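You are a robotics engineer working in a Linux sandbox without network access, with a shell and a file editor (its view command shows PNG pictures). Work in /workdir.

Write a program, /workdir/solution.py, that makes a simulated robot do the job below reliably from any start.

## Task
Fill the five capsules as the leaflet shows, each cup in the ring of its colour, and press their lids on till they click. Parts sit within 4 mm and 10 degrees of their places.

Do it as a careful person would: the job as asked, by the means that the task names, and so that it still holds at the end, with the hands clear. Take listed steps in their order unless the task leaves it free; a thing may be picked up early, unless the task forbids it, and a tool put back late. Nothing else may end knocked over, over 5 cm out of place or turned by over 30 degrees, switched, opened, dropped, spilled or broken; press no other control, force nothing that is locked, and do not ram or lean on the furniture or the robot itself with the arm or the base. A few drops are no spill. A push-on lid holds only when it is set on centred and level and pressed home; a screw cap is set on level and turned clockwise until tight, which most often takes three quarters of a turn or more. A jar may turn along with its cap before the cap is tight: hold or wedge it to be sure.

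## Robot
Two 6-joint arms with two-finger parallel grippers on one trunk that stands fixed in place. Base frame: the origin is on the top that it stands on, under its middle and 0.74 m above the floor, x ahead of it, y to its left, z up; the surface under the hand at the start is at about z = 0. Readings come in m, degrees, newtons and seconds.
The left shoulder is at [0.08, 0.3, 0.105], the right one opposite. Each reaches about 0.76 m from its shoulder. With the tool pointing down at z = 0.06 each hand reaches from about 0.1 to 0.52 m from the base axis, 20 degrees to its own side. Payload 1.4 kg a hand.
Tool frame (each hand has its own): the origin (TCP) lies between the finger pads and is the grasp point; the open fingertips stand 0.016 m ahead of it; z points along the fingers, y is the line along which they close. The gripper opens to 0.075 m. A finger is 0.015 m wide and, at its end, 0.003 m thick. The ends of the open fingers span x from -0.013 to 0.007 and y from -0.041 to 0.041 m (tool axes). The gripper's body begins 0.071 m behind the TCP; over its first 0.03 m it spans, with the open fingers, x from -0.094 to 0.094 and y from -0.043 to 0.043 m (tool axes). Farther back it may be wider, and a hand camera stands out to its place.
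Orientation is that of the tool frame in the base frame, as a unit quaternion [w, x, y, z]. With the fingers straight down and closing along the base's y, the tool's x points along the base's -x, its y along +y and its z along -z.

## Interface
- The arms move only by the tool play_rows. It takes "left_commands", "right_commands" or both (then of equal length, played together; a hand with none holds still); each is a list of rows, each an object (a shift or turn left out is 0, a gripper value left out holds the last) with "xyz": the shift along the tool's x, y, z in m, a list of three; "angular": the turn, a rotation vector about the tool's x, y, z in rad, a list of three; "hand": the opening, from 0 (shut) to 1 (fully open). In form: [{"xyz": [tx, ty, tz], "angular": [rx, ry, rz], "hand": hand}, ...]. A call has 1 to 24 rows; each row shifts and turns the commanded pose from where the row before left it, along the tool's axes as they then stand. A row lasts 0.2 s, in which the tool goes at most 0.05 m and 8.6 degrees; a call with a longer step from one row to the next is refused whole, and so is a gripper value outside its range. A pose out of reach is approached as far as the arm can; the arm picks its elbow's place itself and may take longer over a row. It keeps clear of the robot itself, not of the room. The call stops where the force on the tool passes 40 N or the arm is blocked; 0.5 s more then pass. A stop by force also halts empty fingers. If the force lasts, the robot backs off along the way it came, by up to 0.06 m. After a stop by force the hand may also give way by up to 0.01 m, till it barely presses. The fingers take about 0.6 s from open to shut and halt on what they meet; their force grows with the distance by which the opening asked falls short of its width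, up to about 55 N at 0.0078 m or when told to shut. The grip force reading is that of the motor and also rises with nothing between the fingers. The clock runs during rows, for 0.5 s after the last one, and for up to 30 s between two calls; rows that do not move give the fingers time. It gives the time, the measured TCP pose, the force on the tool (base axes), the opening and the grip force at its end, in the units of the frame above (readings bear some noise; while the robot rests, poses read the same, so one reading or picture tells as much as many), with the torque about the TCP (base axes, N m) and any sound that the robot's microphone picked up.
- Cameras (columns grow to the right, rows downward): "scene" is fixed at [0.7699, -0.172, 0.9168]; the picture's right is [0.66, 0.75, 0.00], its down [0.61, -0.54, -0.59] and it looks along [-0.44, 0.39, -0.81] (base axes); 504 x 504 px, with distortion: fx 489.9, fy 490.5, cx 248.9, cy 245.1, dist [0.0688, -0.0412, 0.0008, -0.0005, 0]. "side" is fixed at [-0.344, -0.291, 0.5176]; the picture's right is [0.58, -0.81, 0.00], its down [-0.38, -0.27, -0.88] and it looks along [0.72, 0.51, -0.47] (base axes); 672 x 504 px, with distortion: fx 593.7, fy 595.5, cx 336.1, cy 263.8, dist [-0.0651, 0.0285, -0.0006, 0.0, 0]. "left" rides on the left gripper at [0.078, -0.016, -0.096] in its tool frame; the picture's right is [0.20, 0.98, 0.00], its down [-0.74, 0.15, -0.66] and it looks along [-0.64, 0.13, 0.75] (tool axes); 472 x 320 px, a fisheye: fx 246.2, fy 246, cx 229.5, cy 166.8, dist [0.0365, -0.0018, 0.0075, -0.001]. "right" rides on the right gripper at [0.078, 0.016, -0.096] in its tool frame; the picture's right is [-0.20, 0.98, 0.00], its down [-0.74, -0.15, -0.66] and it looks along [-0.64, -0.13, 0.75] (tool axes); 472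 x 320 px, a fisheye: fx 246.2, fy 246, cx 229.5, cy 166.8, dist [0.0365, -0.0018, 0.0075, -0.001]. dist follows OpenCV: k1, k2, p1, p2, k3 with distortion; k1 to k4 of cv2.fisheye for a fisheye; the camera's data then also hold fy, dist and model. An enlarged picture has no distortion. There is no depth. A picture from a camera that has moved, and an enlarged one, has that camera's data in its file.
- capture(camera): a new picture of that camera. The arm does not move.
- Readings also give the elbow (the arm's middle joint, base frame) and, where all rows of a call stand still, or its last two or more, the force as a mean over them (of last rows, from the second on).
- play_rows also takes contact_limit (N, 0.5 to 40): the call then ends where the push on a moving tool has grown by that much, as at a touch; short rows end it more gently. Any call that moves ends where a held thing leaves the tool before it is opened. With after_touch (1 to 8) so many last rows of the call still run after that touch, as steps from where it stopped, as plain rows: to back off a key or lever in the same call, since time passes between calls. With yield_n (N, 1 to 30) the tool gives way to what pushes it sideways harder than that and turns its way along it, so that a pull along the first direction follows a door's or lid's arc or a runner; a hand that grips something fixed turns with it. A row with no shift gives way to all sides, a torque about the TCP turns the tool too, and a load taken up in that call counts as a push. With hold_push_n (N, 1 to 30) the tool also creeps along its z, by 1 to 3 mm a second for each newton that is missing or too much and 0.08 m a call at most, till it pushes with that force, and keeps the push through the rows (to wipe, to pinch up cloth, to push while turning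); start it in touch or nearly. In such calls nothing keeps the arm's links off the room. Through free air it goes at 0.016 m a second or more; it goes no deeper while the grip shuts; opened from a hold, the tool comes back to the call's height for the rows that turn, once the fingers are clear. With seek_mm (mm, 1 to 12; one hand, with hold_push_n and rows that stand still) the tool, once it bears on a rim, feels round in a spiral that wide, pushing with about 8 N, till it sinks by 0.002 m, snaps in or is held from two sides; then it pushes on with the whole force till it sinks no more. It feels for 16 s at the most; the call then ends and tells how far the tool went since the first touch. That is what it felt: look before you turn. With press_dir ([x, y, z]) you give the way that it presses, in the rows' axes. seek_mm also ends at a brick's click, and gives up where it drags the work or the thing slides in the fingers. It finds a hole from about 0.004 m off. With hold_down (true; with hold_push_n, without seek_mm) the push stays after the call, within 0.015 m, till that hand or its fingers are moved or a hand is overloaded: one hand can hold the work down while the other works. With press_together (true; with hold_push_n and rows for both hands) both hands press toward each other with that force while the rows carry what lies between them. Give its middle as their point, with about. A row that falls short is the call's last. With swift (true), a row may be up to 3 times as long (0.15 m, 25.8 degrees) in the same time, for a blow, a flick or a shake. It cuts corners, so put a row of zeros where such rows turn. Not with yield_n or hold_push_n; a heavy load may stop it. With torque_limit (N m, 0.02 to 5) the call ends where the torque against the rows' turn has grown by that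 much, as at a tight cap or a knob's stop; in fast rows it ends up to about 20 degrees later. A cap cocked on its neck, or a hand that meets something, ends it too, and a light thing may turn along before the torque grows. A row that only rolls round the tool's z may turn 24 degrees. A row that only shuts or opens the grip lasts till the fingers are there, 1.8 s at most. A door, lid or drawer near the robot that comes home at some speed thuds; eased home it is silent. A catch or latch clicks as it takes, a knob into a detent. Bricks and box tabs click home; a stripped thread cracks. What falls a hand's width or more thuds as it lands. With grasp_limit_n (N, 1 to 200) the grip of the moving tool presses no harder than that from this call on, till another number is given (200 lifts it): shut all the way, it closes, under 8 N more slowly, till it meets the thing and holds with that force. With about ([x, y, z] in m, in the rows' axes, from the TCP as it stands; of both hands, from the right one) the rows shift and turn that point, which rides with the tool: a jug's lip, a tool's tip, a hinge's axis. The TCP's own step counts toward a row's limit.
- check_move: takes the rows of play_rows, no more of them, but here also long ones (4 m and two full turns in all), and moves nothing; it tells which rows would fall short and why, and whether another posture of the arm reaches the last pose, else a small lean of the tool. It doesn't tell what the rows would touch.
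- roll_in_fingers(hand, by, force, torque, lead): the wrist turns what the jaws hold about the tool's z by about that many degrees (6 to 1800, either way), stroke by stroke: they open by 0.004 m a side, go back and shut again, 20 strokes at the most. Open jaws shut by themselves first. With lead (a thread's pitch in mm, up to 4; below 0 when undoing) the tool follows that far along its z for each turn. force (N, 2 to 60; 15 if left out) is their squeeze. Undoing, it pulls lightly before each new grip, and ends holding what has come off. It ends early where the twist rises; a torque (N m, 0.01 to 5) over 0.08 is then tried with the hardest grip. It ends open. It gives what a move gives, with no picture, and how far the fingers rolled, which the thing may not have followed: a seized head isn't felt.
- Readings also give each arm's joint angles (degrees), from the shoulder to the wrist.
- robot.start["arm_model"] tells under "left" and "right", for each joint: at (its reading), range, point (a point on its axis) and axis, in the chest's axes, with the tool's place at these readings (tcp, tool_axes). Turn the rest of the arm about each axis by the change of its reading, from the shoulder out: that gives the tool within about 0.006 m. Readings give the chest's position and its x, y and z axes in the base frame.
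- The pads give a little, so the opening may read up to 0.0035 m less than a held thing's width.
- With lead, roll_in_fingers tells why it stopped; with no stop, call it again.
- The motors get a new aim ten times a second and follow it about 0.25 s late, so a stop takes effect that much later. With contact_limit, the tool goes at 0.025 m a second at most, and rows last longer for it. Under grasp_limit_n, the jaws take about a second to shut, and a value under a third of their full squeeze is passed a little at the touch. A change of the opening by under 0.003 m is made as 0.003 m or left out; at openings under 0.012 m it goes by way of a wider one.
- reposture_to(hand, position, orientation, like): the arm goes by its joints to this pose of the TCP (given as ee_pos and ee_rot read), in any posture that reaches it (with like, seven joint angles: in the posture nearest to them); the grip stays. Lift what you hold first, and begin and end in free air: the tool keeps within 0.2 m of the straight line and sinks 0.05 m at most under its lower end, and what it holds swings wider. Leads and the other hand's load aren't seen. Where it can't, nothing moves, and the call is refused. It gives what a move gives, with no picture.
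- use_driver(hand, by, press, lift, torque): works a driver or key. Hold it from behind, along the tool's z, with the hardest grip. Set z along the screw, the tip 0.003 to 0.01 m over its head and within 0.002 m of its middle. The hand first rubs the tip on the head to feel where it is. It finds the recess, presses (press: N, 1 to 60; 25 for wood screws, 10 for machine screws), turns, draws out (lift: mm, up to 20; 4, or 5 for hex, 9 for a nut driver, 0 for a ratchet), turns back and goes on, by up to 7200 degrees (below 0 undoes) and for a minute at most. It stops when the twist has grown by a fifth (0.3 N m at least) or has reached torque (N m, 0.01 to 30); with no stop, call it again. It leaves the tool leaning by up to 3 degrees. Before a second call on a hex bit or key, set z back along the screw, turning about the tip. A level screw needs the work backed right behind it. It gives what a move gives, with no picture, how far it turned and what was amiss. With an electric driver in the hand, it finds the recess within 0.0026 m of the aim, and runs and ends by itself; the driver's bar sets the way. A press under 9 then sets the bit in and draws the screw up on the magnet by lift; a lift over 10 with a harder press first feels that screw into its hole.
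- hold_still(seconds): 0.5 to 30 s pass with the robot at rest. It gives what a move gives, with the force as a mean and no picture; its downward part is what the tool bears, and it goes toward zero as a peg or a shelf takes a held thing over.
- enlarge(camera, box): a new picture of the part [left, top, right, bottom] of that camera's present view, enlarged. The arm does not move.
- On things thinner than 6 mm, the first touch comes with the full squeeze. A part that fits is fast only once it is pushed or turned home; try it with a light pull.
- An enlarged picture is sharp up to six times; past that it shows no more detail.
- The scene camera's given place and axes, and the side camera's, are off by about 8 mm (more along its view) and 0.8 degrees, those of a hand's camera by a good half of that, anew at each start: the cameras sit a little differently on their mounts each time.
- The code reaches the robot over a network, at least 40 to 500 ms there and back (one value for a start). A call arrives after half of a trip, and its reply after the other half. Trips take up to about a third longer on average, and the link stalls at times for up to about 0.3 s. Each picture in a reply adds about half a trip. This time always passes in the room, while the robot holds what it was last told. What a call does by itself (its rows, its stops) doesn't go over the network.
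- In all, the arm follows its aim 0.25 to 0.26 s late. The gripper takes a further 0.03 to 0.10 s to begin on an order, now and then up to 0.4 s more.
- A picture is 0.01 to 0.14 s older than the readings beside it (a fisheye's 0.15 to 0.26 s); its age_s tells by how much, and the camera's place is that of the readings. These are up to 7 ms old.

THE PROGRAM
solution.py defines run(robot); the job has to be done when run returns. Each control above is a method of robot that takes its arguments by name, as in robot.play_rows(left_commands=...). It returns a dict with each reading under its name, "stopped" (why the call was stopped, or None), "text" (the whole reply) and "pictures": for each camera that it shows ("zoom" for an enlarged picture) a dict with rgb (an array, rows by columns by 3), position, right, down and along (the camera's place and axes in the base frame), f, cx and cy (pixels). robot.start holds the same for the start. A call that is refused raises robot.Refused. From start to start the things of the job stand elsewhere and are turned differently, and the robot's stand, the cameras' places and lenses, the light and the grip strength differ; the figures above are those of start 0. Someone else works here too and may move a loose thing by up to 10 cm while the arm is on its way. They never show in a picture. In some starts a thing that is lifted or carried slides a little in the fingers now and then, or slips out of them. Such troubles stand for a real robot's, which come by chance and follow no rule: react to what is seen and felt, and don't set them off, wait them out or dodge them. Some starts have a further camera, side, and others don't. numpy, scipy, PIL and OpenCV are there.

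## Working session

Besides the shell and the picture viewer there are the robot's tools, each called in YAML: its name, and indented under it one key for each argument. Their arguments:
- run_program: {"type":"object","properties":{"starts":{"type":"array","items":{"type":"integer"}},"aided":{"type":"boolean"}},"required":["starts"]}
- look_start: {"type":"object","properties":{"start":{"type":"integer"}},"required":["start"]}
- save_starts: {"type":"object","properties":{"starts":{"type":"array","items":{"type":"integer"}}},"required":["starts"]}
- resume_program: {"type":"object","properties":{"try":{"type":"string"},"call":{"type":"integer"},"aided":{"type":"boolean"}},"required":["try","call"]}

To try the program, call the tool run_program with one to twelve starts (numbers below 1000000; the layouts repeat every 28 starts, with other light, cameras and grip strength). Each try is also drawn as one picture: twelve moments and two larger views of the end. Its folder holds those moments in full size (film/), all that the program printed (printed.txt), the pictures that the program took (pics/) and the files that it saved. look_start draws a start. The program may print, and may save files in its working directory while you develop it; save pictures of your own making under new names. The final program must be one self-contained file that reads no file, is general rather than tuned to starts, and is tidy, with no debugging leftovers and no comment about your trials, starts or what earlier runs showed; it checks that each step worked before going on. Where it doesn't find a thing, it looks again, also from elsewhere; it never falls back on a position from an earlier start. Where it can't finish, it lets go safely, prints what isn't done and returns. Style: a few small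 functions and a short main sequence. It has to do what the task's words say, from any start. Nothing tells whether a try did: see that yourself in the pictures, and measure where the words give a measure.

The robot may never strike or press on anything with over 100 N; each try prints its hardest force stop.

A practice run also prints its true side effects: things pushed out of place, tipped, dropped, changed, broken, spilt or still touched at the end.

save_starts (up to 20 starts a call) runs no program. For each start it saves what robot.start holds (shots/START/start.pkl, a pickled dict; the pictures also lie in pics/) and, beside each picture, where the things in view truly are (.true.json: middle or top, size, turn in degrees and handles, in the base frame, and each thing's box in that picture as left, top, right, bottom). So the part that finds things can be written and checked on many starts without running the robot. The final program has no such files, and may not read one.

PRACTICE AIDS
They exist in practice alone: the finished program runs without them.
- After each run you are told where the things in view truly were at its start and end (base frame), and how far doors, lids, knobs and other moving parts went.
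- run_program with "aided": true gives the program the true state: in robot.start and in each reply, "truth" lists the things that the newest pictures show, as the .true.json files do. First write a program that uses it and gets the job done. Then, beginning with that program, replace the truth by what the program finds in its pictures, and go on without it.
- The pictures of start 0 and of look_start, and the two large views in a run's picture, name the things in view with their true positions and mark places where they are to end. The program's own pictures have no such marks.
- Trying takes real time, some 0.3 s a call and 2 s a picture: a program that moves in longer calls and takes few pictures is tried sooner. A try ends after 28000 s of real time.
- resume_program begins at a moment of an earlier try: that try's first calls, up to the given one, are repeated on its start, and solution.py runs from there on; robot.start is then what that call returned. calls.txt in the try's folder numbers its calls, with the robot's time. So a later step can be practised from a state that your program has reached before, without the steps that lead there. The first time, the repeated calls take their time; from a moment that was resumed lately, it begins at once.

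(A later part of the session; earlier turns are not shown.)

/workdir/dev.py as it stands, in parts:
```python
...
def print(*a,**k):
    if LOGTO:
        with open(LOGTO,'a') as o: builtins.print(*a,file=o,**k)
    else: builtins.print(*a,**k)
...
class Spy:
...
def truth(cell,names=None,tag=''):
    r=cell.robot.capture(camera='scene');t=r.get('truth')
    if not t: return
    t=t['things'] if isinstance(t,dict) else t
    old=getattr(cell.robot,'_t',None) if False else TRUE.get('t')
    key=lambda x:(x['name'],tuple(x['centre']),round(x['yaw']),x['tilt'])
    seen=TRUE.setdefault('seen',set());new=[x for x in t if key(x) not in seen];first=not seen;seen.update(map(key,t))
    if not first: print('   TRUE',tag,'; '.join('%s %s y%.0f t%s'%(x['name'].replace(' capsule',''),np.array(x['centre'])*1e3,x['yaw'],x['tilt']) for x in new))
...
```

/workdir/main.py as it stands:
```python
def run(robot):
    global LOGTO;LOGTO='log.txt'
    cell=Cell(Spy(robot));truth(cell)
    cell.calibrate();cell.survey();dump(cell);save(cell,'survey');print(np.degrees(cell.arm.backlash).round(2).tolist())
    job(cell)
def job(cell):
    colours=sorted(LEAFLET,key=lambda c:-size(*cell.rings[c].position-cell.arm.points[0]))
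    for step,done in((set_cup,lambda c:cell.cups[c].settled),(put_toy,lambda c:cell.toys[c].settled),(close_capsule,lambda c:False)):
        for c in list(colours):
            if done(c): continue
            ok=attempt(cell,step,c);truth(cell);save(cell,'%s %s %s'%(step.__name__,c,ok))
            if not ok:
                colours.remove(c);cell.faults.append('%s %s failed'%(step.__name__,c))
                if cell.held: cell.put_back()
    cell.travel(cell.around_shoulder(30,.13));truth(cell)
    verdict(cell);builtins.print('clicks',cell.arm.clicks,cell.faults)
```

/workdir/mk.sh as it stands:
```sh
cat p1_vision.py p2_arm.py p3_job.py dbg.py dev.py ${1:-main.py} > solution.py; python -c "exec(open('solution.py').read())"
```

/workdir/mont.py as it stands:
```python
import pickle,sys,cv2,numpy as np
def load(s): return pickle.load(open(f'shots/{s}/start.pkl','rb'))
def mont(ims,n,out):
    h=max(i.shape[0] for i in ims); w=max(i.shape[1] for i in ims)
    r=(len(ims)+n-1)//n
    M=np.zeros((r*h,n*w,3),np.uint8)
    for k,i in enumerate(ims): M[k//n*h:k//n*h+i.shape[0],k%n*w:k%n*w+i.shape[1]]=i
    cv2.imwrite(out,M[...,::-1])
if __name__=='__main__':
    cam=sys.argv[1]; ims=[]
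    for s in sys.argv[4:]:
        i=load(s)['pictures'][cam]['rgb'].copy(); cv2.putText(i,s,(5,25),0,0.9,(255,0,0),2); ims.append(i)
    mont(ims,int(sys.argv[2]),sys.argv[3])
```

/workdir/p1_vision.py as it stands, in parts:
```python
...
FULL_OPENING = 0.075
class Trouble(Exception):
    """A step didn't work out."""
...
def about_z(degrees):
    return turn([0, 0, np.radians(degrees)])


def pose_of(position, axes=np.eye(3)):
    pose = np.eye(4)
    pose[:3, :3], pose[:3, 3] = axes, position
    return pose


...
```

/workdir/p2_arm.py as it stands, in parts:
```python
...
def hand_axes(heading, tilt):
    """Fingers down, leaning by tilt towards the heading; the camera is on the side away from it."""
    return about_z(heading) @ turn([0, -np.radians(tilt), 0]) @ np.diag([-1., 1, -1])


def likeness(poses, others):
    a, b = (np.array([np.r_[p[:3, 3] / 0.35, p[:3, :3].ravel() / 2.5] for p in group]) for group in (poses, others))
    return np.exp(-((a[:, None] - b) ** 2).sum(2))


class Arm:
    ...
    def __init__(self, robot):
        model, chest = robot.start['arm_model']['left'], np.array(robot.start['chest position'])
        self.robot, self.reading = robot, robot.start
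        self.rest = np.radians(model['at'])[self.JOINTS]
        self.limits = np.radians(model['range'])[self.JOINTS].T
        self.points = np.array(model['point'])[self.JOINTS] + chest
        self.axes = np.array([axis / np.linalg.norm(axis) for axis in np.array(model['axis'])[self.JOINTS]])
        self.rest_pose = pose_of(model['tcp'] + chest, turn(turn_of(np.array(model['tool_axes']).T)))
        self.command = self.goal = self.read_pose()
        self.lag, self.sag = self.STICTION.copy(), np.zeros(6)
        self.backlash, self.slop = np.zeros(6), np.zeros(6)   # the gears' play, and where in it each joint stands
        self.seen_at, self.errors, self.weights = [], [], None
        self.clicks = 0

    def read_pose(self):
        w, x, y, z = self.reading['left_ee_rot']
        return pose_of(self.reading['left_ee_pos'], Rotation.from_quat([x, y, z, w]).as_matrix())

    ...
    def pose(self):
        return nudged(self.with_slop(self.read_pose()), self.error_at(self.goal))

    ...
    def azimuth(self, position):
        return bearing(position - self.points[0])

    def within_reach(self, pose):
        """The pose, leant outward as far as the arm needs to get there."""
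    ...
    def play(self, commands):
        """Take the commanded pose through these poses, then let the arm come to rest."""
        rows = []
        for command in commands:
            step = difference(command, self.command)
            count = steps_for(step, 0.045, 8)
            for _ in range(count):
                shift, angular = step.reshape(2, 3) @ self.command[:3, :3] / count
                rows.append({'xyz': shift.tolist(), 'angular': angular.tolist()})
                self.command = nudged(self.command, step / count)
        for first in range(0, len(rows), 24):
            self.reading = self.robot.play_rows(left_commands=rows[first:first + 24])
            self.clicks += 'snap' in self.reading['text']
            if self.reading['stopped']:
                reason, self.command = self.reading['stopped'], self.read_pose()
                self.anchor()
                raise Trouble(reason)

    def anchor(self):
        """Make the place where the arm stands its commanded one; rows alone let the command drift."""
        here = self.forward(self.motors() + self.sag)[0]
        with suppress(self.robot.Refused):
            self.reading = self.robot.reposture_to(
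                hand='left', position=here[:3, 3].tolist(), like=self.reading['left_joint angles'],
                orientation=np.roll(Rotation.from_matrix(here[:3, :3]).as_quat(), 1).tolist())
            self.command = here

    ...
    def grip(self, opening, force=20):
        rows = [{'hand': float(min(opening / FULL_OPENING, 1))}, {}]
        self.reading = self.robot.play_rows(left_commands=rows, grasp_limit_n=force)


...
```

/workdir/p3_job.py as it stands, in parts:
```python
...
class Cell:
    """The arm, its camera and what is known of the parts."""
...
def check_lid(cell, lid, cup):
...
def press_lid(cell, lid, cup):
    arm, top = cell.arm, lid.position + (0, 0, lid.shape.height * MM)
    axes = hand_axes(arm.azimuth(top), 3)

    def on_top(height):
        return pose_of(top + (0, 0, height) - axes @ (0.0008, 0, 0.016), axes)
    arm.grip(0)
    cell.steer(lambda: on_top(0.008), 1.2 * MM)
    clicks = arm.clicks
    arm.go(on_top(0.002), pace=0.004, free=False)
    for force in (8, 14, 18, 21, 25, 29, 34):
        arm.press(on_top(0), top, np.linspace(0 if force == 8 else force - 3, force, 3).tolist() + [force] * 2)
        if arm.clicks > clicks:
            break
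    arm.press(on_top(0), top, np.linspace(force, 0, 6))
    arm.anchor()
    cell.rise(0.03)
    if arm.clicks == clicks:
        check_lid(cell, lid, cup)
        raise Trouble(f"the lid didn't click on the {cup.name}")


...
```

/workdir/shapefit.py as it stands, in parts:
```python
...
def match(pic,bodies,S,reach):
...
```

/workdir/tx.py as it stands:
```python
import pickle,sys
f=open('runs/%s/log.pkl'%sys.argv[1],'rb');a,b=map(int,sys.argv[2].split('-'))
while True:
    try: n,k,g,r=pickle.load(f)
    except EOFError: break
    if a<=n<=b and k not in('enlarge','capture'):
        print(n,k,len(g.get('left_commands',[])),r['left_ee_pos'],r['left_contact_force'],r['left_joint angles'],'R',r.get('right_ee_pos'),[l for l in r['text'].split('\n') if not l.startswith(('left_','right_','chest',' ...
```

View /workdir/v/a.png

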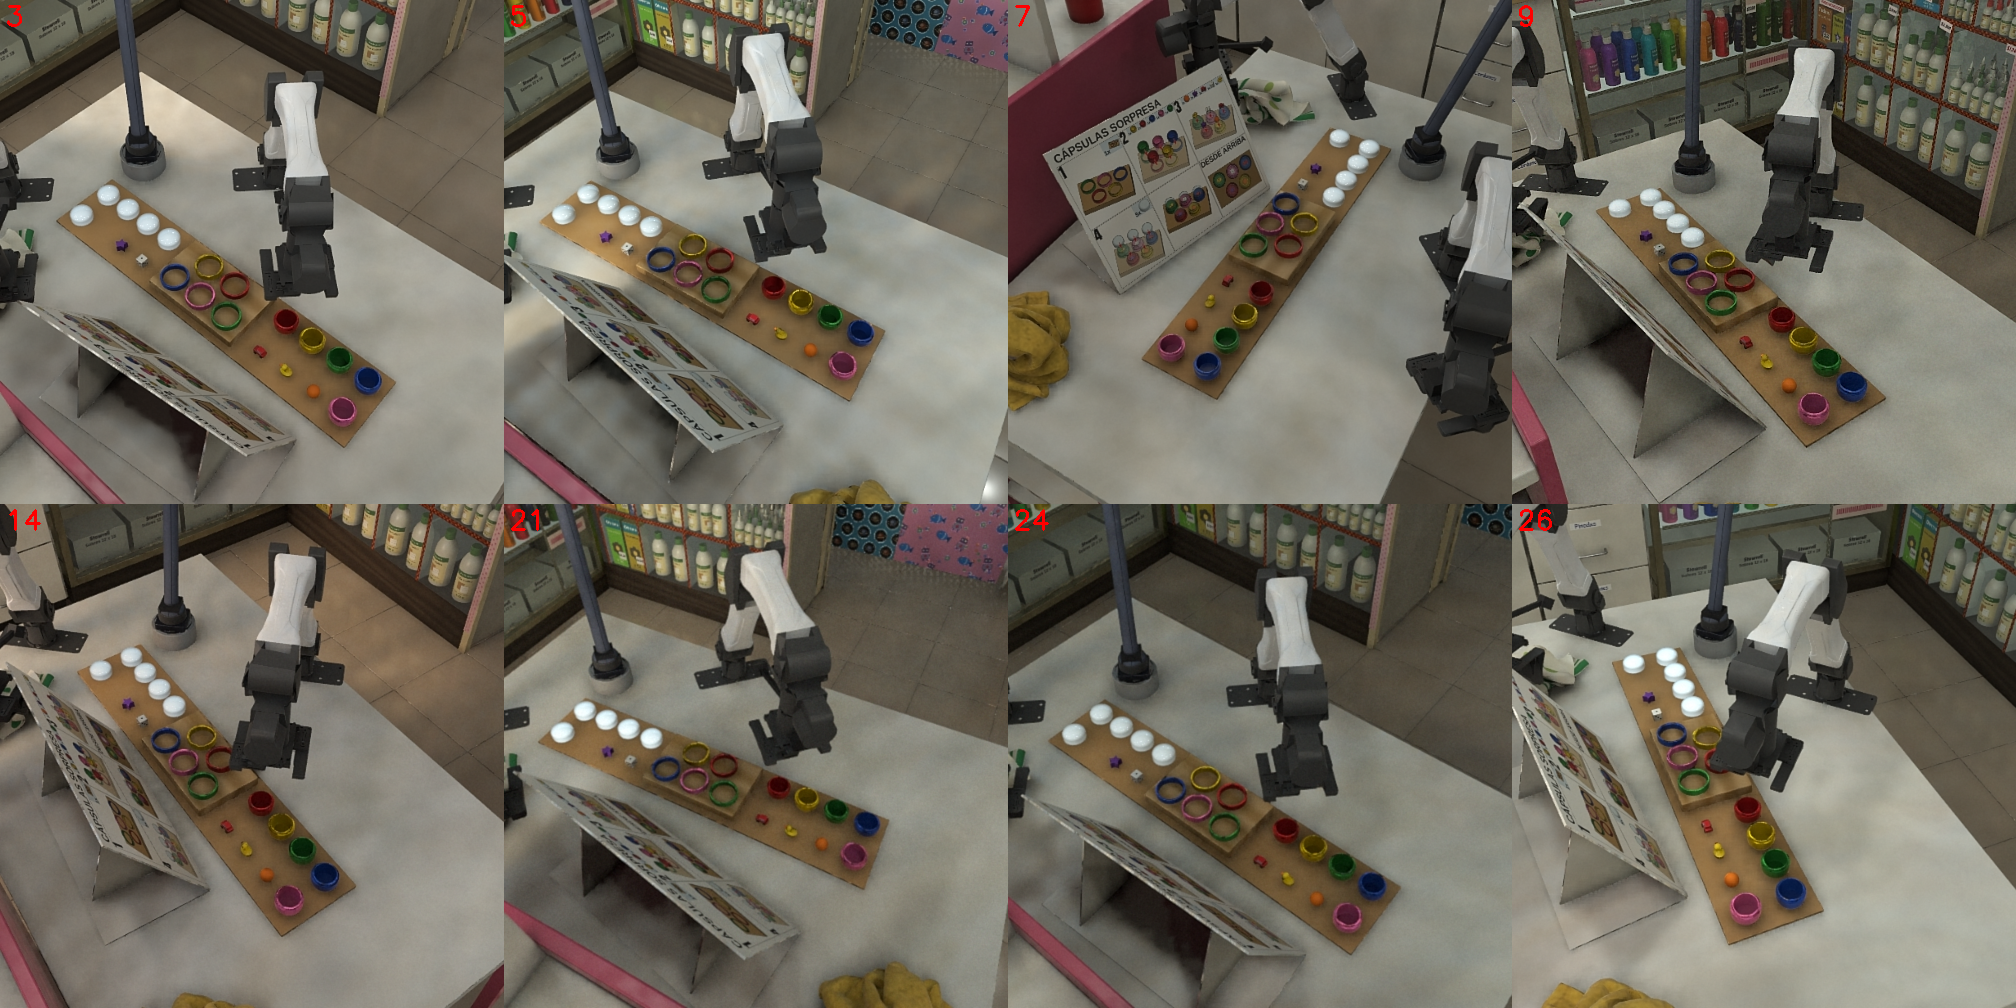

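```bash
cd /workdir; python tx.py 030_start20 409-436 | cut -c1-300; python - <<'E'
import pickle
r=pickle.load(open('/workdir/shots/20/start.pkl','rb'));print(r['arm_model']['left']['range'],r['arm_model']['right']['range'],r['arm_model']['right']['point'],r['arm_model']['right']['axis'][0])
E
rm -f v/a.png; python mont.py side 2 v/a.png 0 3 23 7 2>&1 | tail -1
```

```text
409 play_rows 7 [0.4468, 0.1699, 0.1027] [-1.0, 0.8, -1.0] [18.5, 44.0, 0.0, 48.7, 87.1, 89.9, 0.0] R [0.3088, -0.2962, 0.124] []
410 play_rows 7 [0.4468, 0.1698, 0.1027] [1.2, 0.0, -0.5] [18.5, 44.0, 0.0, 48.7, 87.0, 89.9, 0.2] R [0.3088, -0.2962, 0.124] []
411 play_rows 7 [0.4468, 0.1698, 0.1027] [-0.1, -0.5, 1.5] [18.5, 44.0, 0.0, 48.7, 87.1, 89.9, 0.2] R [0.3088, -0.2962, 0.124] []
413 play_rows 6 [0.4475, 0.1696, 0.103] [-3.3, 1.6, -1.9] [18.6, 44.3, 0.0, 48.1, 87.3, 89.9, -0.6] R [0.3088, -0.2962, 0.124] []
414 play_rows 8 [0.4475, 0.1696, 0.1032] [-2.4, 1.1, -2.5] [18.6, 44.3, 0.0, 48.1, 87.3, 89.9, -0.6] R [0.3088, -0.2962, 0.124] []
415 play_rows 8 [0.4475, 0.1697, 0.1032] [-1.7, 0.4, 0.2] [18.6, 44.2, 0.0, 48.2, 87.2, 89.9, -0.5] R [0.3088, -0.2962, 0.124] []
416 play_rows 8 [0.4476, 0.1697, 0.1032] [-1.6, 0.8, -0.8] [18.6, 44.2, 0.0, 48.2, 87.2, 89.9, -0.5] R [0.3088, -0.2962, 0.124] []
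417 play_rows 8 [0.4476, 0.1697, 0.1033] [-0.9, 0.4, -0.3] [18.6, 44.2, 0.0, 48.2, 87.2, 89.9, -0.5] R [0.3088, -0.2962, 0.124] []
419 play_rows 6 [0.4482, 0.1694, 0.1031] [-0.9, 0.8, -0.7] [18.7, 44.3, 0.0, 48.1, 87.2, 90.1, -0.4] R [0.3088, -0.2962, 0.124] []
420 play_rows 8 [0.448, 0.1692, 0.1032] [-0.6, 0.4, 0.2] [18.7, 44.3, 0.0, 48.1, 87.2, 90.1, 0.0] R [0.3088, -0.2962, 0.124] []
421 play_rows 8 [0.4481, 0.1695, 0.1032] [-1.8, 0.3, -0.5] [18.6, 44.3, 0.0, 48.0, 87.2, 90.1, 0.0] R [0.3088, -0.2962, 0.124] []
422 play_rows 8 [0.4481, 0.1692, 0.1033] [-1.1, 0.1, -0.6] [18.6, 44.3, 0.0, 48.0, 87.2, 90.1, 0.4] R [0.3088, -0.2962, 0.124] []
423 play_rows 8 [0.4481, 0.1692, 0.1033] [-0.7, 0.6, -0.7] [18.6, 44.3, 0.0, 48.0, 87.2, 90.1, 0.4] R [0.3088, -0.2962, 0.124] []
425 play_rows 8 [0.4434, 0.1706, 0.0967] [-0.3, 0.6, 0.9] [18.7, 44.5, 0.0, 49.6, 87.1, 90.1, -0.3] R [0.3088, -0.2962, 0.124] []
426 play_rows 5 [0.4425, 0.1714, 0.0963] [3.7, -2.0, 5.7] [18.6, 44.2, 0.0, 50.1, 87.0, 90.1, -0.3] R [0.3088, -0.2962, 0.124] ['left hand out of reach, approached as far as the arm can: row 1 (row 1: joint 4 at its end (1 is at the shoulder); short by 0.009 m and 3.0 degrees)']
427 play_rows 5 [0.4423, 0.1712, 0.0957] [4.3, -1.7, 8.8] [18.7, 44.2, 0.0, 50.3, 86.8, 90.1, -0.2] R [0.3088, -0.2962, 0.124] []
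428 play_rows 5 [0.4424, 0.1715, 0.0954] [1.3, -1.0, 11.3] [18.7, 44.3, 0.0, 50.2, 86.9, 90.1, -0.2] R [0.3088, -0.2962, 0.124] []
429 play_rows 5 [0.4423, 0.1715, 0.0949] [3.2, -1.6, 17.9] [18.7, 44.0, 0.0, 50.8, 86.4, 90.1, -0.2] R [0.3088, -0.2962, 0.124] []
430 play_rows 5 [0.4422, 0.1711, 0.0945] [0.5, -1.8, 21.1] [18.7, 44.0, 0.0, 50.9, 86.4, 90.1, -0.2] R [0.3088, -0.2962, 0.124] []
431 play_rows 5 [0.4428, 0.1709, 0.0931] [0.7, -0.7, 23.6] [18.7, 44.1, 0.0, 51.0, 86.1, 90.1, -0.2] R [0.3088, -0.2962, 0.124] ['heard: snap']
432 play_rows 6 [0.4415, 0.1712, 0.0952] [3.8, -0.5, 4.8] [18.7, 43.8, 0.0, 51.0, 86.4, 90.1, -0.3] R [0.3088, -0.2962, 0.124] ['left hand out of reach, approached as far as the arm can: row 6 (row 6: joint 4 at its end (1 is at the shoulder); short by 0.016 m and 0.0 degrees)']
433 reposture_to 0 [0.4417, 0.1712, 0.0954] [0.7, -0.2, 2.5] [18.7, 44.0, 0.0, 50.7, 86.6, 90.1, -0.3] R [0.3088, -0.2962, 0.124] []
434 play_rows 8 [0.4373, 0.1719, 0.1199] [-0.3, 0.3, -0.2] [18.7, 37.5, 0.0, 55.3, 83.9, 89.7, -0.3] R [0.3088, -0.2962, 0.124] []
436 play_rows 2 [0.4373, 0.1719, 0.12] [0.1, 1.1, -0.4] [18.7, 37.6, 0.0, 55.2, 84.0, 89.7, -0.3] R [0.3088, -0.2962, 0.124] []
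[[-148.0, 173.0], [-88.0, 118.0], [0.0, 0.0], [2.0, 175.0], [-88.0, 88.0], [2.0, 178.0], [-118.0, 118.0]] [[-148.0, 173.0], [-88.0, 118.0], [0.0, 0.0], [2.0, 175.0], [-88.0, 88.0], [2.0, 178.0], [-118.0, 118.0]] [[0.06, -0.3, -0.0409], [0.08, -0.2999, 0.0], [0.08, -0.2999, 0.0], [0.1006, -0.2998, 0.2632], [0.3528, -0.2988, 0.2592], [0.3923, -0.2987, 0.1851], [0.3528, -0.2981, 0.1499]] [0.0, 0.0, 1.0]
```

```bash
cd /workdir; python tx.py 030_start3 694-721 | cut -c1-200 | sed 's/R \[.*\] \[/[/'; sed -n '/\[693\]/,/\[722\]/p' runs/030_start3/log.txt | cut -c1-200| sed 's/  */ /g'
```

```text
694 play_rows 7 [0.3393, 0.068, 0.0801] [0.8, -0.3, -0.9] [39.6, 17.7, 0.0, 93.4, 55.5, 90.0, 1.1] []
695 play_rows 4 [0.3396, 0.0679, 0.0768] [0.2, -0.5, 5.2] [39.5, 17.8, 0.0, 94.1, 54.7, 89.9, 1.1] []
696 reposture_to 0 [0.34, 0.0681, 0.0774] [0.0, -1.6, 2.8] [39.4, 17.7, 0.0, 94.1, 54.7, 89.8, 1.1] []
698 play_rows 2 [0.3401, 0.0681, 0.0775] [-1.2, 0.4, 1.8] [39.4, 17.7, 0.0, 94.0, 54.7, 89.9, 1.1] []
699 play_rows 2 [0.3401, 0.0681, 0.0777] [0.4, -0.8, 1.3] [39.4, 17.7, 0.0, 94.0, 54.7, 89.8, 1.1] []
700 play_rows 2 [0.3402, 0.0681, 0.0777] [0.3, -1.0, 1.2] [39.4, 17.7, 0.0, 94.0, 54.7, 89.9, 1.1] []
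701 play_rows 2 [0.3401, 0.0681, 0.0777] [0.2, 0.2, 0.0] [39.4, 17.7, 0.0, 94.0, 54.7, 89.9, 1.1] ['heard: snap']
702 play_rows 8 [0.3395, 0.0692, 0.1119] [-0.6, 0.9, -0.2] [39.3, 16.9, 0.0, 87.2, 62.3, 89.8, 0.8] []
704 play_rows 2 [0.3397, 0.0691, 0.112] [-1.3, 0.0, -0.4] [39.3, 16.9, 0.0, 87.2, 62.3, 89.8, 0.8] []
705 play_rows 7 [0.3419, 0.0667, 0.1054] [-0.2, 0.1, 0.0] [39.8, 26.1, 0.0, 76.2, 72.6, 90.6, 1.2] []
706 play_rows 5 [0.3408, 0.0651, 0.1057] [0.7, -0.1, -0.5] [39.7, 26.0, 0.0, 76.2, 72.6, 89.9, 1.2] []
708 play_rows 5 [0.3415, 0.0661, 0.1055] [-1.2, 0.2, 0.0] [39.7, 26.0, 0.0, 76.2, 72.6, 90.2, 1.0] []
710 play_rows 7 [0.341, 0.0677, 0.0981] [-0.8, 0.4, -1.0] [39.7, 25.8, 0.0, 78.2, 70.9, 90.5, 1.1] []
711 play_rows 5 [0.34, 0.0681, 0.0955] [-0.8, 0.0, 11.2] [39.7, 26.0, 0.0, 78.6, 70.8, 90.4, 1.0] []
712 play_rows 5 [0.3396, 0.0681, 0.0944] [0.2, -0.6, 17.2] [39.7, 26.1, 0.0, 78.7, 70.7, 90.4, 1.0] []
713 play_rows 5 [0.3395, 0.068, 0.094] [-0.1, -0.7, 21.1] [39.7, 26.2, 0.0, 78.7, 70.7, 90.3, 1.0] []
714 play_rows 5 [0.3393, 0.0679, 0.0935] [-0.4, -0.6, 23.9] [39.7, 26.2, 0.0, 78.8, 70.7, 90.3, 1.1] []
715 play_rows 5 [0.338, 0.0688, 0.0913] [-0.1, -0.8, 25.3] [39.7, 26.4, 0.0, 79.1, 70.6, 90.3, 1.0] []
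716 play_rows 5 [0.3379, 0.0689, 0.0883] [1.7, -1.8, 30.7] [39.7, 26.8, 0.0, 79.2, 70.6, 90.2, 1.0] []
717 play_rows 5 [0.3378, 0.0687, 0.087] [1.6, -2.0, 35.1] [39.8, 26.9, 0.0, 79.3, 70.5, 90.2, 1.1] []
718 play_rows 6 [0.3397, 0.0684, 0.0963] [0.4, -0.7, 9.6] [39.6, 25.9, 0.0, 78.5, 71.0, 90.4, 1.0] []
719 reposture_to 0 [0.3399, 0.0687, 0.0971] [-0.2, 0.3, 3.8] [39.6, 25.9, 0.0, 78.4, 71.1, 90.3, 1.1] []
720 play_rows 8 [0.3404, 0.0692, 0.1263] [-0.7, -0.7, -0.3] [39.5, 26.3, 0.0, 71.2, 77.9, 90.3, 0.7] []
 [693] look 0.2s miss [ 0.2 -0.4 0.5 1.3 0.5 1. ] jump [-0.2 0.1 -0.3 0. -0. -0. ] hold [ 1.5 -0. 21.6 -0.6 1.5] m0.93 
 [697] look 0.1s miss [-0.2 -0.9 -0.4 0.3 -0.2 -0.4] jump [ 0.1 -0.1 0.3 -0. 0. -0. ] hold [ 1.5 -0.1 21.5 -0.1 0.5] m1.00 
 lid before release [0.1 0.8 0.5] tilt 0.5 perp 0.8
 release lid est [ 0.1 0.8 0.5 -0.2 -0.6 -129.5] true ['[341. 72. 66.] y-108 t0']
 [698] grip 0.0 -> 47.6 mm, 7.7 N
 [699] grip 0.0 -> 47.9 mm, 6.2 N
 [700] grip 0.0 -> 47.9 mm, 6.1 N
 [701] TEXT ['heard: snap']
 [701] grip 56.9 -> 57.0 mm, 0.1 N
 [703] look 0.2s miss [ 0.9 -0.6 1.4 -0.2 -0. 0.2] jump [-0.1 -0.4 -0.7 0.1 -0.1 0. ] 
 inspect lid [ 0.4 0.2 0.4 -0.9 -0.9 -0. ] m1.00 s1.00
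 [704] grip 0.0 -> 0.0 mm, 0.0 N
 [707] look 0.1s miss [ 0.9 1.3 -0.5 0.5 -0.6 -0.4] jump [-0.2 -0.8 0. -0.1 0.1 -0.2] 
 [709] look 0.2s miss [ 0. 0.3 -0.5 0.2 -0.4 -0.3] jump [ 0.4 0.2 0.2 0.1 -0. 0. ] 
 [721] look 0.2s miss [-0.9 0.1 0.8 0. -0.1 0.3] jump [ 0.5 -0.5 -0.4 -0. -0. 0.1] 
 inspect lid [ 0.1 0.3 0.3 -0.8 -0.7 0. ] m0.97 s0.91
close_capsule blue: the lid didn't click on the blue cup
TROUBLE call 721 held None tool [343.6 68.4 124.3] opening 0.0
== trouble: call 721, t=1073
 [722] grip 8.0 -> 8.0 mm, 0.1 N
```

View /workdir/start0/pics/000_side.png

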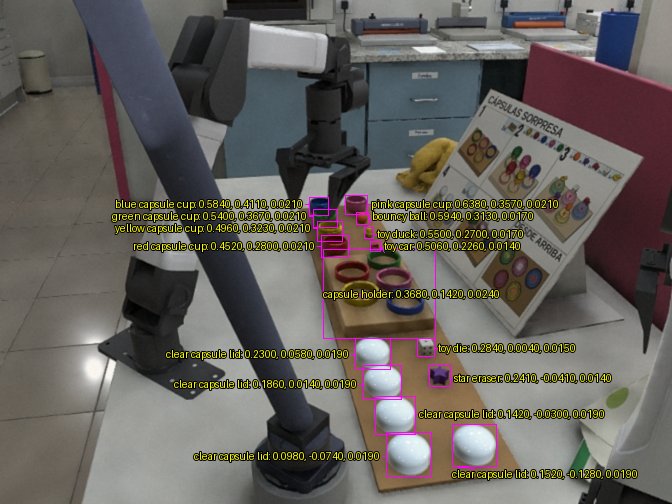

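```bash
cd /workdir; cat > ev6.py <<'E'
# course of each lid's landing: lid and toy relative to the cup, force
import sys,glob,pickle,re,numpy as np
C=dict(duck='green',die='pink',car='blue',star='red',ball='yellow')
for d in sorted(sum((glob.glob('runs/%s*'%a) for a in sys.argv[1].split(',')),[])):
    f=open(d+'/log.pkl','rb');L={}
    while True:
        try: n,k,a,r=pickle.load(f)
        except EOFError: break
        L[n]=(k,a,r)
    n=0;print(d)
    for l in open(d+'/log.txt'):
        m=re.match(r'\s*\[(\d+)\]',l)
        if m: n=int(m.group(1))
        if 'lid before' in l:
            out=[];col=None
            for j in range(n-4,n+5):
                k,a,r=L[j];T=r.get('truth') or []
                lids=[x for x in T if 'lid' in x['name'] and x['centre'][2]>.06]
                cups=[x for x in T if 'cup' in x['name']]
                if not lids or not cups or k=='reposture_to' or j in(n+1,n+2,n+3,n): continue
                p=np.array(L[n-1][2]['left_ee_pos'])
                if col is None:
                    lid=max(lids,key=lambda x:x['centre'][2]);u=min(cups,key=lambda x:np.hypot(*(np.array(x['centre'])-lid['centre'])[:2]));col=u['name'].split()[0];c0=np.array(u['centre'])
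                u=next((x for x in cups if col in x['name']),None);lid=min(lids,key=lambda x:np.hypot(*(np.array(x['centre'])-c0)[:2]))
                t=next((x for x in T if [q for q in C if C[q]==col][0] in x['name']),None)
                g=lambda x:'%+d,%+d'%tuple(np.round((np.array(x['centre'])-c0)[:2]*1e3)) if x else '?'
                out.append('L%s z%d t%d C%s%s T%s %s'%(g(lid),round(lid['centre'][2]*1e3),lid['tilt'],g(u),' t%d'%u['tilt'] if u and u['tilt'] else '',g(t),'F%.0f'%r['left_contact_force'][2] if 'left_contact_force' in r and k!='enlarge' else ''))
            print(' ',n,col[:3],' | '.join(out))
E
python ev6.py 030_start6,030_start10,030_start23,030_start20
```

```text
runs/030_start10
  396 gre L+1,+0 z76 t1 C+0,+0 T+0,-1  | L+0,+0 z66 t1 C+0,+0 T-2,+0 F0 | L+0,+0 z66 t1 C+0,+0 t1 T-2,+0 F3 | L+0,+0 z66 t0 C+0,+0 T-2,+0 F-0
  449 pin L+0,+0 z76 t1 C+0,+0 T+0,-1  | L+0,+0 z70 t2 C+0,+0 T+0,-1 F0 | L+0,+0 z67 t1 C+0,+0 t1 T-1,+1 F2 | L+0,+0 z66 t0 C+0,+0 T-1,+1 F-0
  507 blu L+0,-1 z75 t1 C+0,+0 T+3,+2  | L+2,-2 z68 t1 C+0,+0 T+3,+2 F-0 | L+1,-1 z66 t1 C+1,-1 t1 T+3,+2 F10 | L+1,-1 z66 t0 C+1,-1 T+4,+1 F-0
  545 red L+0,-1 z75 t1 C+0,+0 T-1,+1  | L-1,-1 z70 t0 C+0,+0 T-1,+1 F0 | L-1,-1 z66 t1 C-1,-1 t1 T-3,+0 F3 | L-1,-1 z66 t0 C-1,-1 T-3,+0 F-0
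  587 yel L-1,+0 z77 t1 C+0,+0 T-1,+1  | L-1,-2 z70 t1 C+0,+0 T-1,+1 F1 | L-2,+0 z66 t1 C-2,+0 t1 T-3,+1 F2 | L-2,+0 z66 t0 C-2,+0 T-3,+1 F-0
runs/030_start20
  399 gre L+1,+0 z74 t1 C+0,+0 T-4,+1  | L+0,+0 z67 t1 C+0,+0 T-4,+1 F-0 | L+0,+0 z66 t1 C+0,+0 t1 T-4,+1 F5 | L+0,+0 z66 t0 C+0,+0 T-4,+0 F-0
  469 pin L+0,+0 z75 t1 C+0,+0 T+0,+0  | L+0,+0 z67 t1 C+0,+0 t1 T+0,+0 F-2 | L+0,+0 z66 t1 C+0,+0 t1 T+0,+0 F3 | L+0,+0 z66 t0 C+0,+0 T+0,+0 F-1
  510 blu L+0,+0 z75 t1 C+0,+0 T+0,-1  | L+0,-1 z68 t2 C-1,+0 T-1,-1 F-1 | L-1,-1 z66 t2 C-1,-1 t1 T-1,-2 F3 | L-1,-1 z66 t0 C-1,-1 T-1,-2 F1
  554 red L+1,-1 z75 t1 C+0,+0 T+0,+0  | L+1,-1 z67 t1 C+0,-1 T+0,+0 F0 | L+0,+0 z66 t1 C+0,+0 t1 T+0,+0 F5 | L+0,-1 z66 t0 C+0,-1 T+0,+0 F-1
  594 yel L+0,+1 z75 t1 C+0,+0 T-2,+0  | L+0,-1 z68 t1 C+0,+0 t1 T-2,-1 F-0 | L-1,+0 z66 t1 C-1,+0 t1 T-2,-1 F4 | L-1,+0 z66 t0 C-1,+0 T-2,-1 F-0
runs/030_start23
  396 gre L+1,+0 z75 t1 C+0,+0 T-2,+1  | L+1,+0 z71 t1 C+0,+0 T-2,+1 F0 | L+0,+0 z68 t1 C+0,+0 t3 T-2,+1 F3 | L+1,+0 z66 t0 C+1,+0 T-1,+1 F0
  438 pin L+0,-1 z75 t1 C+0,+0 T+0,+0  | L+1,+0 z69 t1 C+0,+0 T+0,+0 F0 | L+0,+1 z66 t1 C+0,+0 t1 T+0,+0 F1 | L+0,+0 z66 t0 C+0,+0 T+0,+0 F0
  477 blu L+1,-1 z76 t1 C+0,+0 T+0,+0  | L+2,+0 z70 t1 C+0,+0 T+0,+0 F-0 | L+0,+1 z67 t1 C+0,+0 t1 T-1,+1 F1 | L+0,+0 z66 t0 C+0,+0 T-1,+1 F0
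  522 red L+0,+0 z75 t2 C+0,+0 T+0,+0  | L+1,+0 z68 t2 C+0,+0 T+0,+0 F-0 | L-1,+1 z66 t2 C-1,+1 t1 T+0,+0 F4 | L-1,+1 z66 t0 C-1,+1 T+0,+0 F0
  562 yel L-1,+0 z76 t1 C+0,+0 T+0,+0  | L+0,+0 z68 t1 C+0,+0 T+0,+0 F0 | L-1,+0 z66 t1 C+0,+0 T+0,+0 F1 | L+0,+0 z66 t0 C+0,+0 T+0,+0 F1
runs/030_start6
  382 gre L+0,+0 z76 t1 C+0,+0 T+0,+0  | L+0,+1 z68 t1 C+0,+0 t2 T-1,+2 F0 | L+0,+1 z66 t1 C+0,+1 T-1,+2 F4 | L+0,+1 z66 t0 C+0,+1 T-1,+2 F-1
  429 pin L-1,+1 z76 t1 C+0,+0 T-1,+0  | L+0,+2 z69 t2 C+0,+0 T-1,+0 F0 | L+0,+2 z68 t2 C+0,+0 T-1,+1 F1 | L+0,+0 z66 t0 C+0,+1 T-2,+3 F-0
  479 blu L+0,+0 z76 t1 C+0,+0 T+0,-1  | L+1,+1 z70 t1 C+0,+0 T+0,-1 F-1 | L+0,+1 z66 t2 C+0,+1 t1 T+0,-1 F3 | L+0,+1 z66 t0 C+0,+1 T-1,-1 F0
  517 red L+0,-1 z75 t1 C+0,+0 T+0,-1  | L+1,-1 z70 t1 C+0,+0 T+0,-1 F1 | L+0,+0 z66 t1 C+0,+0 T-2,+0 F2 | L+0,+0 z66 t0 C+0,+0 T-2,+0 F-0
  556 yel L+0,+0 z75 t1 C+0,+0 T-2,+1  | L+0,-1 z68 t1 C+0,+0 T-2,+1 F1 | L-1,+0 z66 t1 C-1,+0 t1 T-3,+0 F3 | L-1,+0 z66 t0 C-1,+0 T-3,+0 F-0
```

```bash
cd /workdir; python - <<'E'
def sub(f,a,b):
    s=open(f).read();assert s.count(a)==1,(f,a,s.count(a));open(f,'w').write(s.replace(a,b))
sub('p2_arm.py',"""            self.reading = self.robot.play_rows(left_commands=rows[first:first + 24])
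            self.clicks += 'snap' in self.reading['text']
            if self.reading['stopped']:
                reason, self.command = self.reading['stopped'], self.read_pose()
                self.anchor()
                raise Trouble(reason)
""","""            self.send(rows[first:first + 24])

    def send(self, rows, **options):
        self.reading = self.robot.play_rows(left_commands=rows, **options)
        self.clicked |= 'snap' in self.reading['text'] or 'click' in self.reading['text']
        if self.reading['stopped'] or 'out of reach' in self.reading['text']:
            reason, self.command = self.reading['stopped'] or "the arm can't get there", self.read_pose()
            self.anchor()
            raise Trouble(reason)
""")
sub('p2_arm.py',"        self.clicks = 0\n","        self.clicked = False\n")
sub('p2_arm.py',"""        rows = [{'hand': float(min(opening / FULL_OPENING, 1))}, {}]
        self.reading = self.robot.play_rows(left_commands=rows, grasp_limit_n=force)
""","""        self.send([{'hand': float(min(opening / FULL_OPENING, 1))}, {}], grasp_limit_n=force)
""")
sub('p2_arm.py',"""            self.reading = self.robot.reposture_to(
                hand='left', position=here[:3, 3].tolist(), like=self.reading['left_joint angles'],
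                orientation=np.roll(Rotation.from_matrix(here[:3, :3]).as_quat(), 1).tolist())
""","""            self.reading = reposture(self.robot, 'left', here, self.reading)
""")
sub('p2_arm.py',"""def likeness(""","""def reposture(robot, hand, pose, reading):
    orientation = np.roll(Rotation.from_matrix(pose[:3, :3]).as_quat(), 1)
    return robot.reposture_to(hand=hand, position=pose[:3, 3].tolist(), orientation=orientation.tolist(),
                              like=reading[f'{hand}_joint angles'])


def park_right_arm(robot):
    \"\"\"Swing the idle arm outward, where the working one can't meet it.\"\"\"
    shoulder = np.array(robot.start['arm_model']['right']['point'][0]) * (1, 1, 0)
    with suppress(robot.Refused):
        reposture(robot, 'right', pose_of(shoulder + about_z(-25) @ (0.26, 0, 0.15), hand_axes(-25, 0)), robot.start)


def likeness(""")
sub('p3_job.py',"""    axes = hand_axes(arm.azimuth(top), 3)

    def on_top(height):
        return pose_of(top + (0, 0, height) - axes @ (0.0008, 0, 0.016), axes)
""","""    axes = arm.within_reach(pose_of(top + (0, 0, 0.025), hand_axes(arm.azimuth(top), 3)))[:3, :3]

    def on_top(height):
        return pose_of(top + (0, 0, height) - axes @ (0.003, 0, 0.016), axes)
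""")
sub('p3_job.py',"    clicks = arm.clicks\n","")
sub('p3_job.py',"        if arm.clicks > clicks:\n","        if arm.clicked and force > 15:\n")
sub('p3_job.py',"""    if arm.clicks == clicks:
        check_lid(cell, lid, cup)
        raise Trouble(f"the lid didn't click on the {cup.name}")
""","""    if not arm.clicked:
        check_lid(cell, lid, cup)
        raise Trouble(f"the lid didn't click on the {cup.name}")
    arm.clicked = False
""")
sub('main.py',"    cell=Cell(Spy(robot));truth(cell)\n","    cell=Cell(Spy(robot));truth(cell);park_right_arm(cell.robot)\n")
sub('main.py',"builtins.print('clicks',cell.arm.clicks,cell.faults)","builtins.print('faults',cell.faults)")
E
sh mk.sh
for r in 20 23; do sed -n '/== set_cup yellow/,/== put_toy green/p' runs/030_start$r/log.txt | tail -19 | cut -c1-200| sed 's/  */ /g'; done; sed -n '/== put_toy pink/,/== put_toy blue/p' runs/030_start10/log.txt | tail -14 | cut -c1-200| sed 's/  */ /g'
cat > hist.py <<'E'
import sys,pickle,numpy as np
f=open('runs/%s/log.pkl'%sys.argv[1],'rb');a,b=map(int,sys.argv[2].split('-'))
while True:
    try: n,k,g,r=pickle.load(f)
    except EOFError: break
    if a<=n<=b and k=='play_rows':
        T=r.get('truth') or []
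        print(n,'op%.1f'%(r['left_opening']*1e3),(np.array(r['left_ee_pos'])*1e3).round(1).tolist(),'F%.0f'%r['left_contact_force'][2],' | '.join('%s y%d t%d'%((np.array(x['centre'])*1e3).round().astype(int).tolist(),x['yaw'],x['tilt']) for w in sys.argv[3:] for x in T if all(q in x['name'] for q in w.split('_'))))
E
python hist.py 030_start20 205-233 duck green_cup; python hist.py 030_start23 207-234 duck green_cup;python hist.py 030_start10 288-300 car blue_cup
```

```text
 [207] grip 29.0 -> 28.8 mm, 0.0 N
 [210] look 0.1s miss [-1.5 0.4 1.1 0.1 0.3 -0.2] jump [ 1. -0.6 -1.1 -0.2 -0.3 0.5] 
 [212] look 0.1s miss [ 1.4 0.4 0.3 -0.1 0.2 0.4] jump [-1.1 -0.4 -1.4 0.1 -0. -0.4] 
 [215] look 0.1s miss [-1.4 -0.9 -0.7 -0.4 -0.2 -0. ] jump [1.3 0.6 0.5 0.2 0.2 0.1] 
 [218] look 0.1s miss [ 0.1 -0.5 -0.6 0.2 0.1 -1.5] jump [-0.5 0.3 -0.1 -0.4 -0.4 0.1] 
 [219] grip 0.0 -> 17.3 mm, 14.3 N
 [220] look 0.3s miss [-0.1 -0.1 -0.1 0.3 0.3 -0. ] jump [-0.2 -0. 0. -0.3 -0.3 0. ] 
 [223] look 0.4s miss [-4.1 3.2 3.6 -0.1 -1.1 0. ] jump [ 3.3 -2.4 -1.1 0.1 0.6 -0.1] hold [ 2. -0.4 22.9 1. -0.2] m0.65 
 [227] look 0.1s miss [-0.1 0.1 0.2 -0.4 -0.2 -0.5] jump [0.1 0.1 0. 0.2 0.1 0. ] hold [ 2. -0.4 23.1 0.1 -0.5] m0.68 
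 [229] look 0.1s miss [ 0.7 -0.3 0.4 -0.1 -0.2 -0.1] jump [-0.2 -0.2 0.2 -0.1 -0.1 -0.1] hold [ 2. -0.4 23.1 0.2 -0.1] m0.68 
 release duck est [-0.8 0.4 14.6 0.1 0.2 0.1] true ['[435. 166. 58.] y-138 t6']
 [230] grip 0.0 -> 17.3 mm, 7.5 N
 [231] grip 0.0 -> 17.3 mm, 6.4 N
 [232] grip 0.0 -> 17.3 mm, 5.6 N
 [233] grip 20.8 -> 20.4 mm, 0.1 N
 [237] look 0.1s miss [-3.1 -0.1 0.9 0.3 -0.2 -0.7] jump [ 2.9 -0.1 -0.7 -0.2 0.4 0.5] 
 inspect duck [-3.9 -0.5 -0. -0. 0. -3.3] m1.00 s1.00
 TRUE green cup [438. 167. 43.] y-156 t0; toy duck [434. 168. 42.] y-138 t0
== put_toy green True: call 238, t=346
 [209] grip 29.0 -> 28.8 mm, 0.0 N
 [212] look 0.1s miss [-1.1 -1.8 -3.1 -0.2 0.6 -0.1] jump [ 0.1 2.2 -0.1 0.2 -0.2 0.4] 
 [215] look 0.1s miss [-0.2 1. -0.8 0.3 -0.2 -0.6] jump [ 0.7 -1.6 2.1 -0. 0.5 -0.5] 
 [219] look 0.1s miss [ 0.9 -0.2 1.5 0. -0.3 -1.1] jump [-0.6 0. 0. 0.2 0.2 -0. ] 
 [220] grip 0.0 -> 17.4 mm, 12.8 N
 [221] look 0.1s miss [ 0. -0. 0. -0.1 -0.1 -0. ] jump [0.1 0.1 0.1 0.1 0.1 0. ] duck?0.22
 [224] look 0.2s miss [-0.5 0.5 -3.3 -0.7 -0.3 0.6] jump [ 1.4 -1. 1.4 0.9 0.6 -0.8] hold [ 2.3 -0.9 20.5 0.3 -0.7] m0.57 
 [226] look 0.2s miss [ 0.9 -1.1 0.5 0. 0.2 -0.2] jump [-0.3 0.8 -0.9 -0.1 -0.2 0.1] hold [ 2.3 -0.9 20.5 -0.2 0. ] m0.43 
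 [228] look 0.2s miss [ 0. -0.3 0.5 0.3 0.6 -1.4] jump [ 0.4 0.8 0.3 0. -0.1 0.1] hold [ 2.3 -0.9 20.5 -0.6 0.3] m0.42 
 [230] look 0.1s miss [-0.7 -0.4 -1.5 0.1 0.3 -0.2] jump [ 0.1 0.2 -0. 0.1 -0.1 0.1] hold [ 2.3 -0.9 20.5 -0.3 0.1] m0.42 
 release duck est [ 0.8 0.4 16.6 -0.1 -0.3 0.2] true ['[438. 166. 61.] y-134 t11']
 [231] grip 0.0 -> 17.6 mm, 6.3 N
 [232] grip 0.0 -> 17.6 mm, 6.3 N
 [233] grip 0.0 -> 17.8 mm, 5.5 N
 [234] grip 21.3 -> 21.7 mm, 0.0 N
 [238] look 0.1s miss [-7.4 4. 1.1 -0.8 0.4 -0. ] jump [ 1.7 -1.5 -0.7 1.3 0.6 -0.1] 
 inspect duck [-2.8 1.7 -0. -0. 0. 0.1] m1.00 s1.00
 TRUE green cup [437. 167. 43.] y-154 t0; toy duck [435. 168. 42.] y-136 t0
== put_toy green True: call 239, t=341
 [280] look 0.1s miss [-0. -0. -0. -0.1 -0. 0.1] jump [ 0.1 -0.1 -0.1 0.1 0.1 -0. ] 
 [283] look 0.2s miss [-1. -2.5 0.4 -0. 0.5 -0.3] jump [ 0.6 1.2 1.6 0.1 -0.6 0.4] hold [ 7.8 -0.3 27.9 -0.5 0. ] m0.72 
 [288] look 0.2s miss [ 0.1 0.6 0.7 -0.3 -0.6 1.4] jump [ 0.1 -0.3 0.1 0.1 0.1 0.1] hold [ 7.9 -0.2 28.2 0.5 -0.4] m0.74 
 [290] look 0.1s miss [-0.5 1.3 -0.1 0.2 0.2 -0.1] jump [ 0.2 0. 0.1 -0. 0. 0.1] hold [ 7.9 -0.2 28.2 -0.2 0.2] m0.74 
 [292] look 0.1s miss [-0.1 0.2 -0.2 -0.2 0. 1.2] jump [0.1 0. 0.2 0.1 0.1 0. ] hold [ 7.9 -0.2 28.2 -0. -0.2] m0.74 
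 release car est [ 0.1 -0.2 5.3 0.2 -0. -1.1] true ['[342. 71. 45.] y-136 t1']
 [293] grip 0.0 -> 11.2 mm, 16.8 N
 [294] grip 0.0 -> 11.2 mm, 17.4 N
 [295] grip 0.0 -> 11.2 mm, 17.4 N
 [296] grip 14.7 -> 15.1 mm, 0.0 N
 [300] look 0.1s miss [-1.3 2.5 -2.4 0.4 0.1 0.6] jump [ 1. -0.8 0.6 -0. 0.4 -0.6] 
 inspect car [ 3.3 2. -0. 0. 0. -1.4] m1.00 s1.00
 TRUE toy car [344. 74. 39.] y-137 t0
== put_toy blue True: call 301, t=523
207 op28.8 [321.4, 148.6, 95.8] F1 [549, 269, 17] y-135 t0 | [438, 167, 43] y-155 t0
209 op28.8 [550.3, 266.2, 122.0] F-0 [549, 269, 17] y-135 t0 | [438, 167, 43] y-155 t0
211 op28.8 [547.8, 266.9, 48.0] F-1 [549, 269, 17] y-135 t0 | [438, 167, 43] y-155 t0
213 op28.8 [550.1, 267.5, 31.1] F0 [549, 269, 17] y-135 t0 | [438, 167, 43] y-155 t0
214 op28.8 [549.2, 268.0, 24.0] F-1 [549, 269, 17] y-135 t0 | [438, 167, 43] y-155 t0
216 op28.8 [546.8, 267.1, 24.2] F-1 [549, 269, 17] y-135 t0 | [438, 167, 43] y-155 t0
217 op28.8 [548.1, 267.5, 24.0] F-1 [549, 269, 17] y-135 t0 | [438, 167, 43] y-155 t0
219 op17.3 [548.4, 267.6, 24.1] F-0 [550, 269, 18] y-135 t7 | [438, 167, 43] y-155 t0
222 op17.3 [438.7, 166.4, 122.5] F-0 [441, 163, 116] y-138 t6 | [438, 167, 43] y-155 t0
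224 op17.3 [433.6, 169.3, 77.4] F1 [436, 166, 71] y-138 t6 | [438, 167, 43] y-155 t0
225 op17.3 [434.1, 169.2, 77.6] F0 [436, 166, 72] y-137 t6 | [438, 167, 43] y-155 t0
226 op17.3 [434.2, 169.5, 79.3] F0 [436, 166, 73] y-137 t6 | [438, 167, 43] y-155 t0
228 op17.3 [433.4, 169.8, 64.0] F0 [435, 167, 58] y-138 t6 | [438, 167, 43] y-155 t0
230 op17.3 [433.3, 169.6, 64.0] F0 [435, 167, 58] y-138 t5 | [438, 167, 43] y-155 t0
231 op17.3 [433.3, 169.6, 64.0] F-0 [435, 167, 58] y-138 t5 | [438, 167, 43] y-155 t0
232 op17.3 [433.2, 169.4, 64.0] F1 [435, 167, 58] y-138 t5 | [438, 167, 43] y-155 t0
233 op20.4 [433.2, 169.3, 64.0] F0 [434, 168, 43] y-138 t2 | [438, 167, 43] y-155 t2
209 op28.8 [317.5, 130.7, 99.7] F-2 [549, 269, 17] y-135 t0 | [438, 166, 43] y-155 t0
211 op28.8 [551.3, 264.5, 140.5] F1 [549, 269, 17] y-135 t0 | [438, 166, 43] y-155 t0
213 op28.8 [548.8, 265.6, 57.3] F-2 [549, 269, 17] y-135 t0 | [438, 166, 43] y-155 t0
214 op28.8 [549.6, 263.9, 58.1] F0 [549, 269, 17] y-135 t0 | [438, 166, 43] y-155 t0
216 op28.8 [547.6, 266.4, 30.2] F0 [549, 269, 17] y-135 t0 | [438, 166, 43] y-155 t0
217 op28.8 [548.4, 266.3, 30.7] F-0 [549, 269, 17] y-135 t0 | [438, 166, 43] y-155 t0
218 op28.8 [548.5, 266.5, 31.0] F-1 [549, 269, 17] y-135 t0 | [438, 166, 43] y-155 t0
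220 op17.4 [548.4, 266.4, 30.9] F0 [549, 269, 19] y-134 t12 | [438, 166, 43] y-155 t0
223 op17.4 [435.9, 156.5, 137.1] F-1 [438, 165, 127] y-135 t12 | [438, 166, 43] y-155 t0
225 op17.4 [434.5, 158.0, 85.2] F0 [436, 166, 74] y-134 t12 | [438, 166, 43] y-155 t0
227 op17.4 [434.8, 156.4, 84.8] F-0 [437, 166, 74] y-133 t11 | [438, 166, 43] y-155 t0
229 op17.4 [435.6, 157.2, 71.8] F-0 [438, 166, 61] y-134 t11 | [438, 166, 43] y-155 t0
231 op17.6 [435.5, 156.7, 71.8] F0 [438, 166, 61] y-134 t11 | [438, 166, 43] y-155 t0
232 op17.6 [435.5, 156.7, 71.8] F1 [438, 166, 61] y-134 t11 | [438, 166, 43] y-155 t0
233 op17.8 [435.8, 156.3, 71.8] F-0 [438, 166, 62] y-134 t11 | [438, 166, 43] y-155 t0
234 op21.7 [435.8, 156.3, 71.8] F-0 [436, 167, 42] y-137 t0 | [438, 166, 43] y-156 t0
289 op11.2 [337.3, 56.2, 69.8] F-0 [342, 70, 45] y-135 t1 | [342, 71, 43] y180 t0
291 op11.2 [336.9, 57.3, 69.8] F0 [342, 71, 45] y-136 t1 | [342, 71, 43] y180 t0
293 op11.2 [336.9, 57.3, 69.9] F0 [342, 71, 45] y-136 t1 | [342, 71, 43] y180 t0
294 op11.2 [336.9, 57.3, 69.9] F-0 [342, 71, 45] y-136 t1 | [342, 71, 43] y180 t0
295 op11.2 [336.9, 57.3, 69.9] F0 [342, 71, 45] y-136 t1 | [342, 71, 43] y180 t0
296 op15.1 [337.0, 57.4, 69.9] F-1 [344, 74, 39] y-137 t0 | [342, 71, 43] y180 t0
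297 op15.1 [336.0, 58.4, 77.5] F0 [344, 74, 39] y-137 t0 | [342, 71, 43] y180 t0
298 op15.1 [336.0, 59.1, 102.2] F0 [344, 74, 39] y-137 t0 | [342, 71, 43] y180 t0
299 op15.1 [362.9, 35.1, 124.4] F1 [344, 74, 39] y-137 t0 | [342, 71, 43] y180 t0
```

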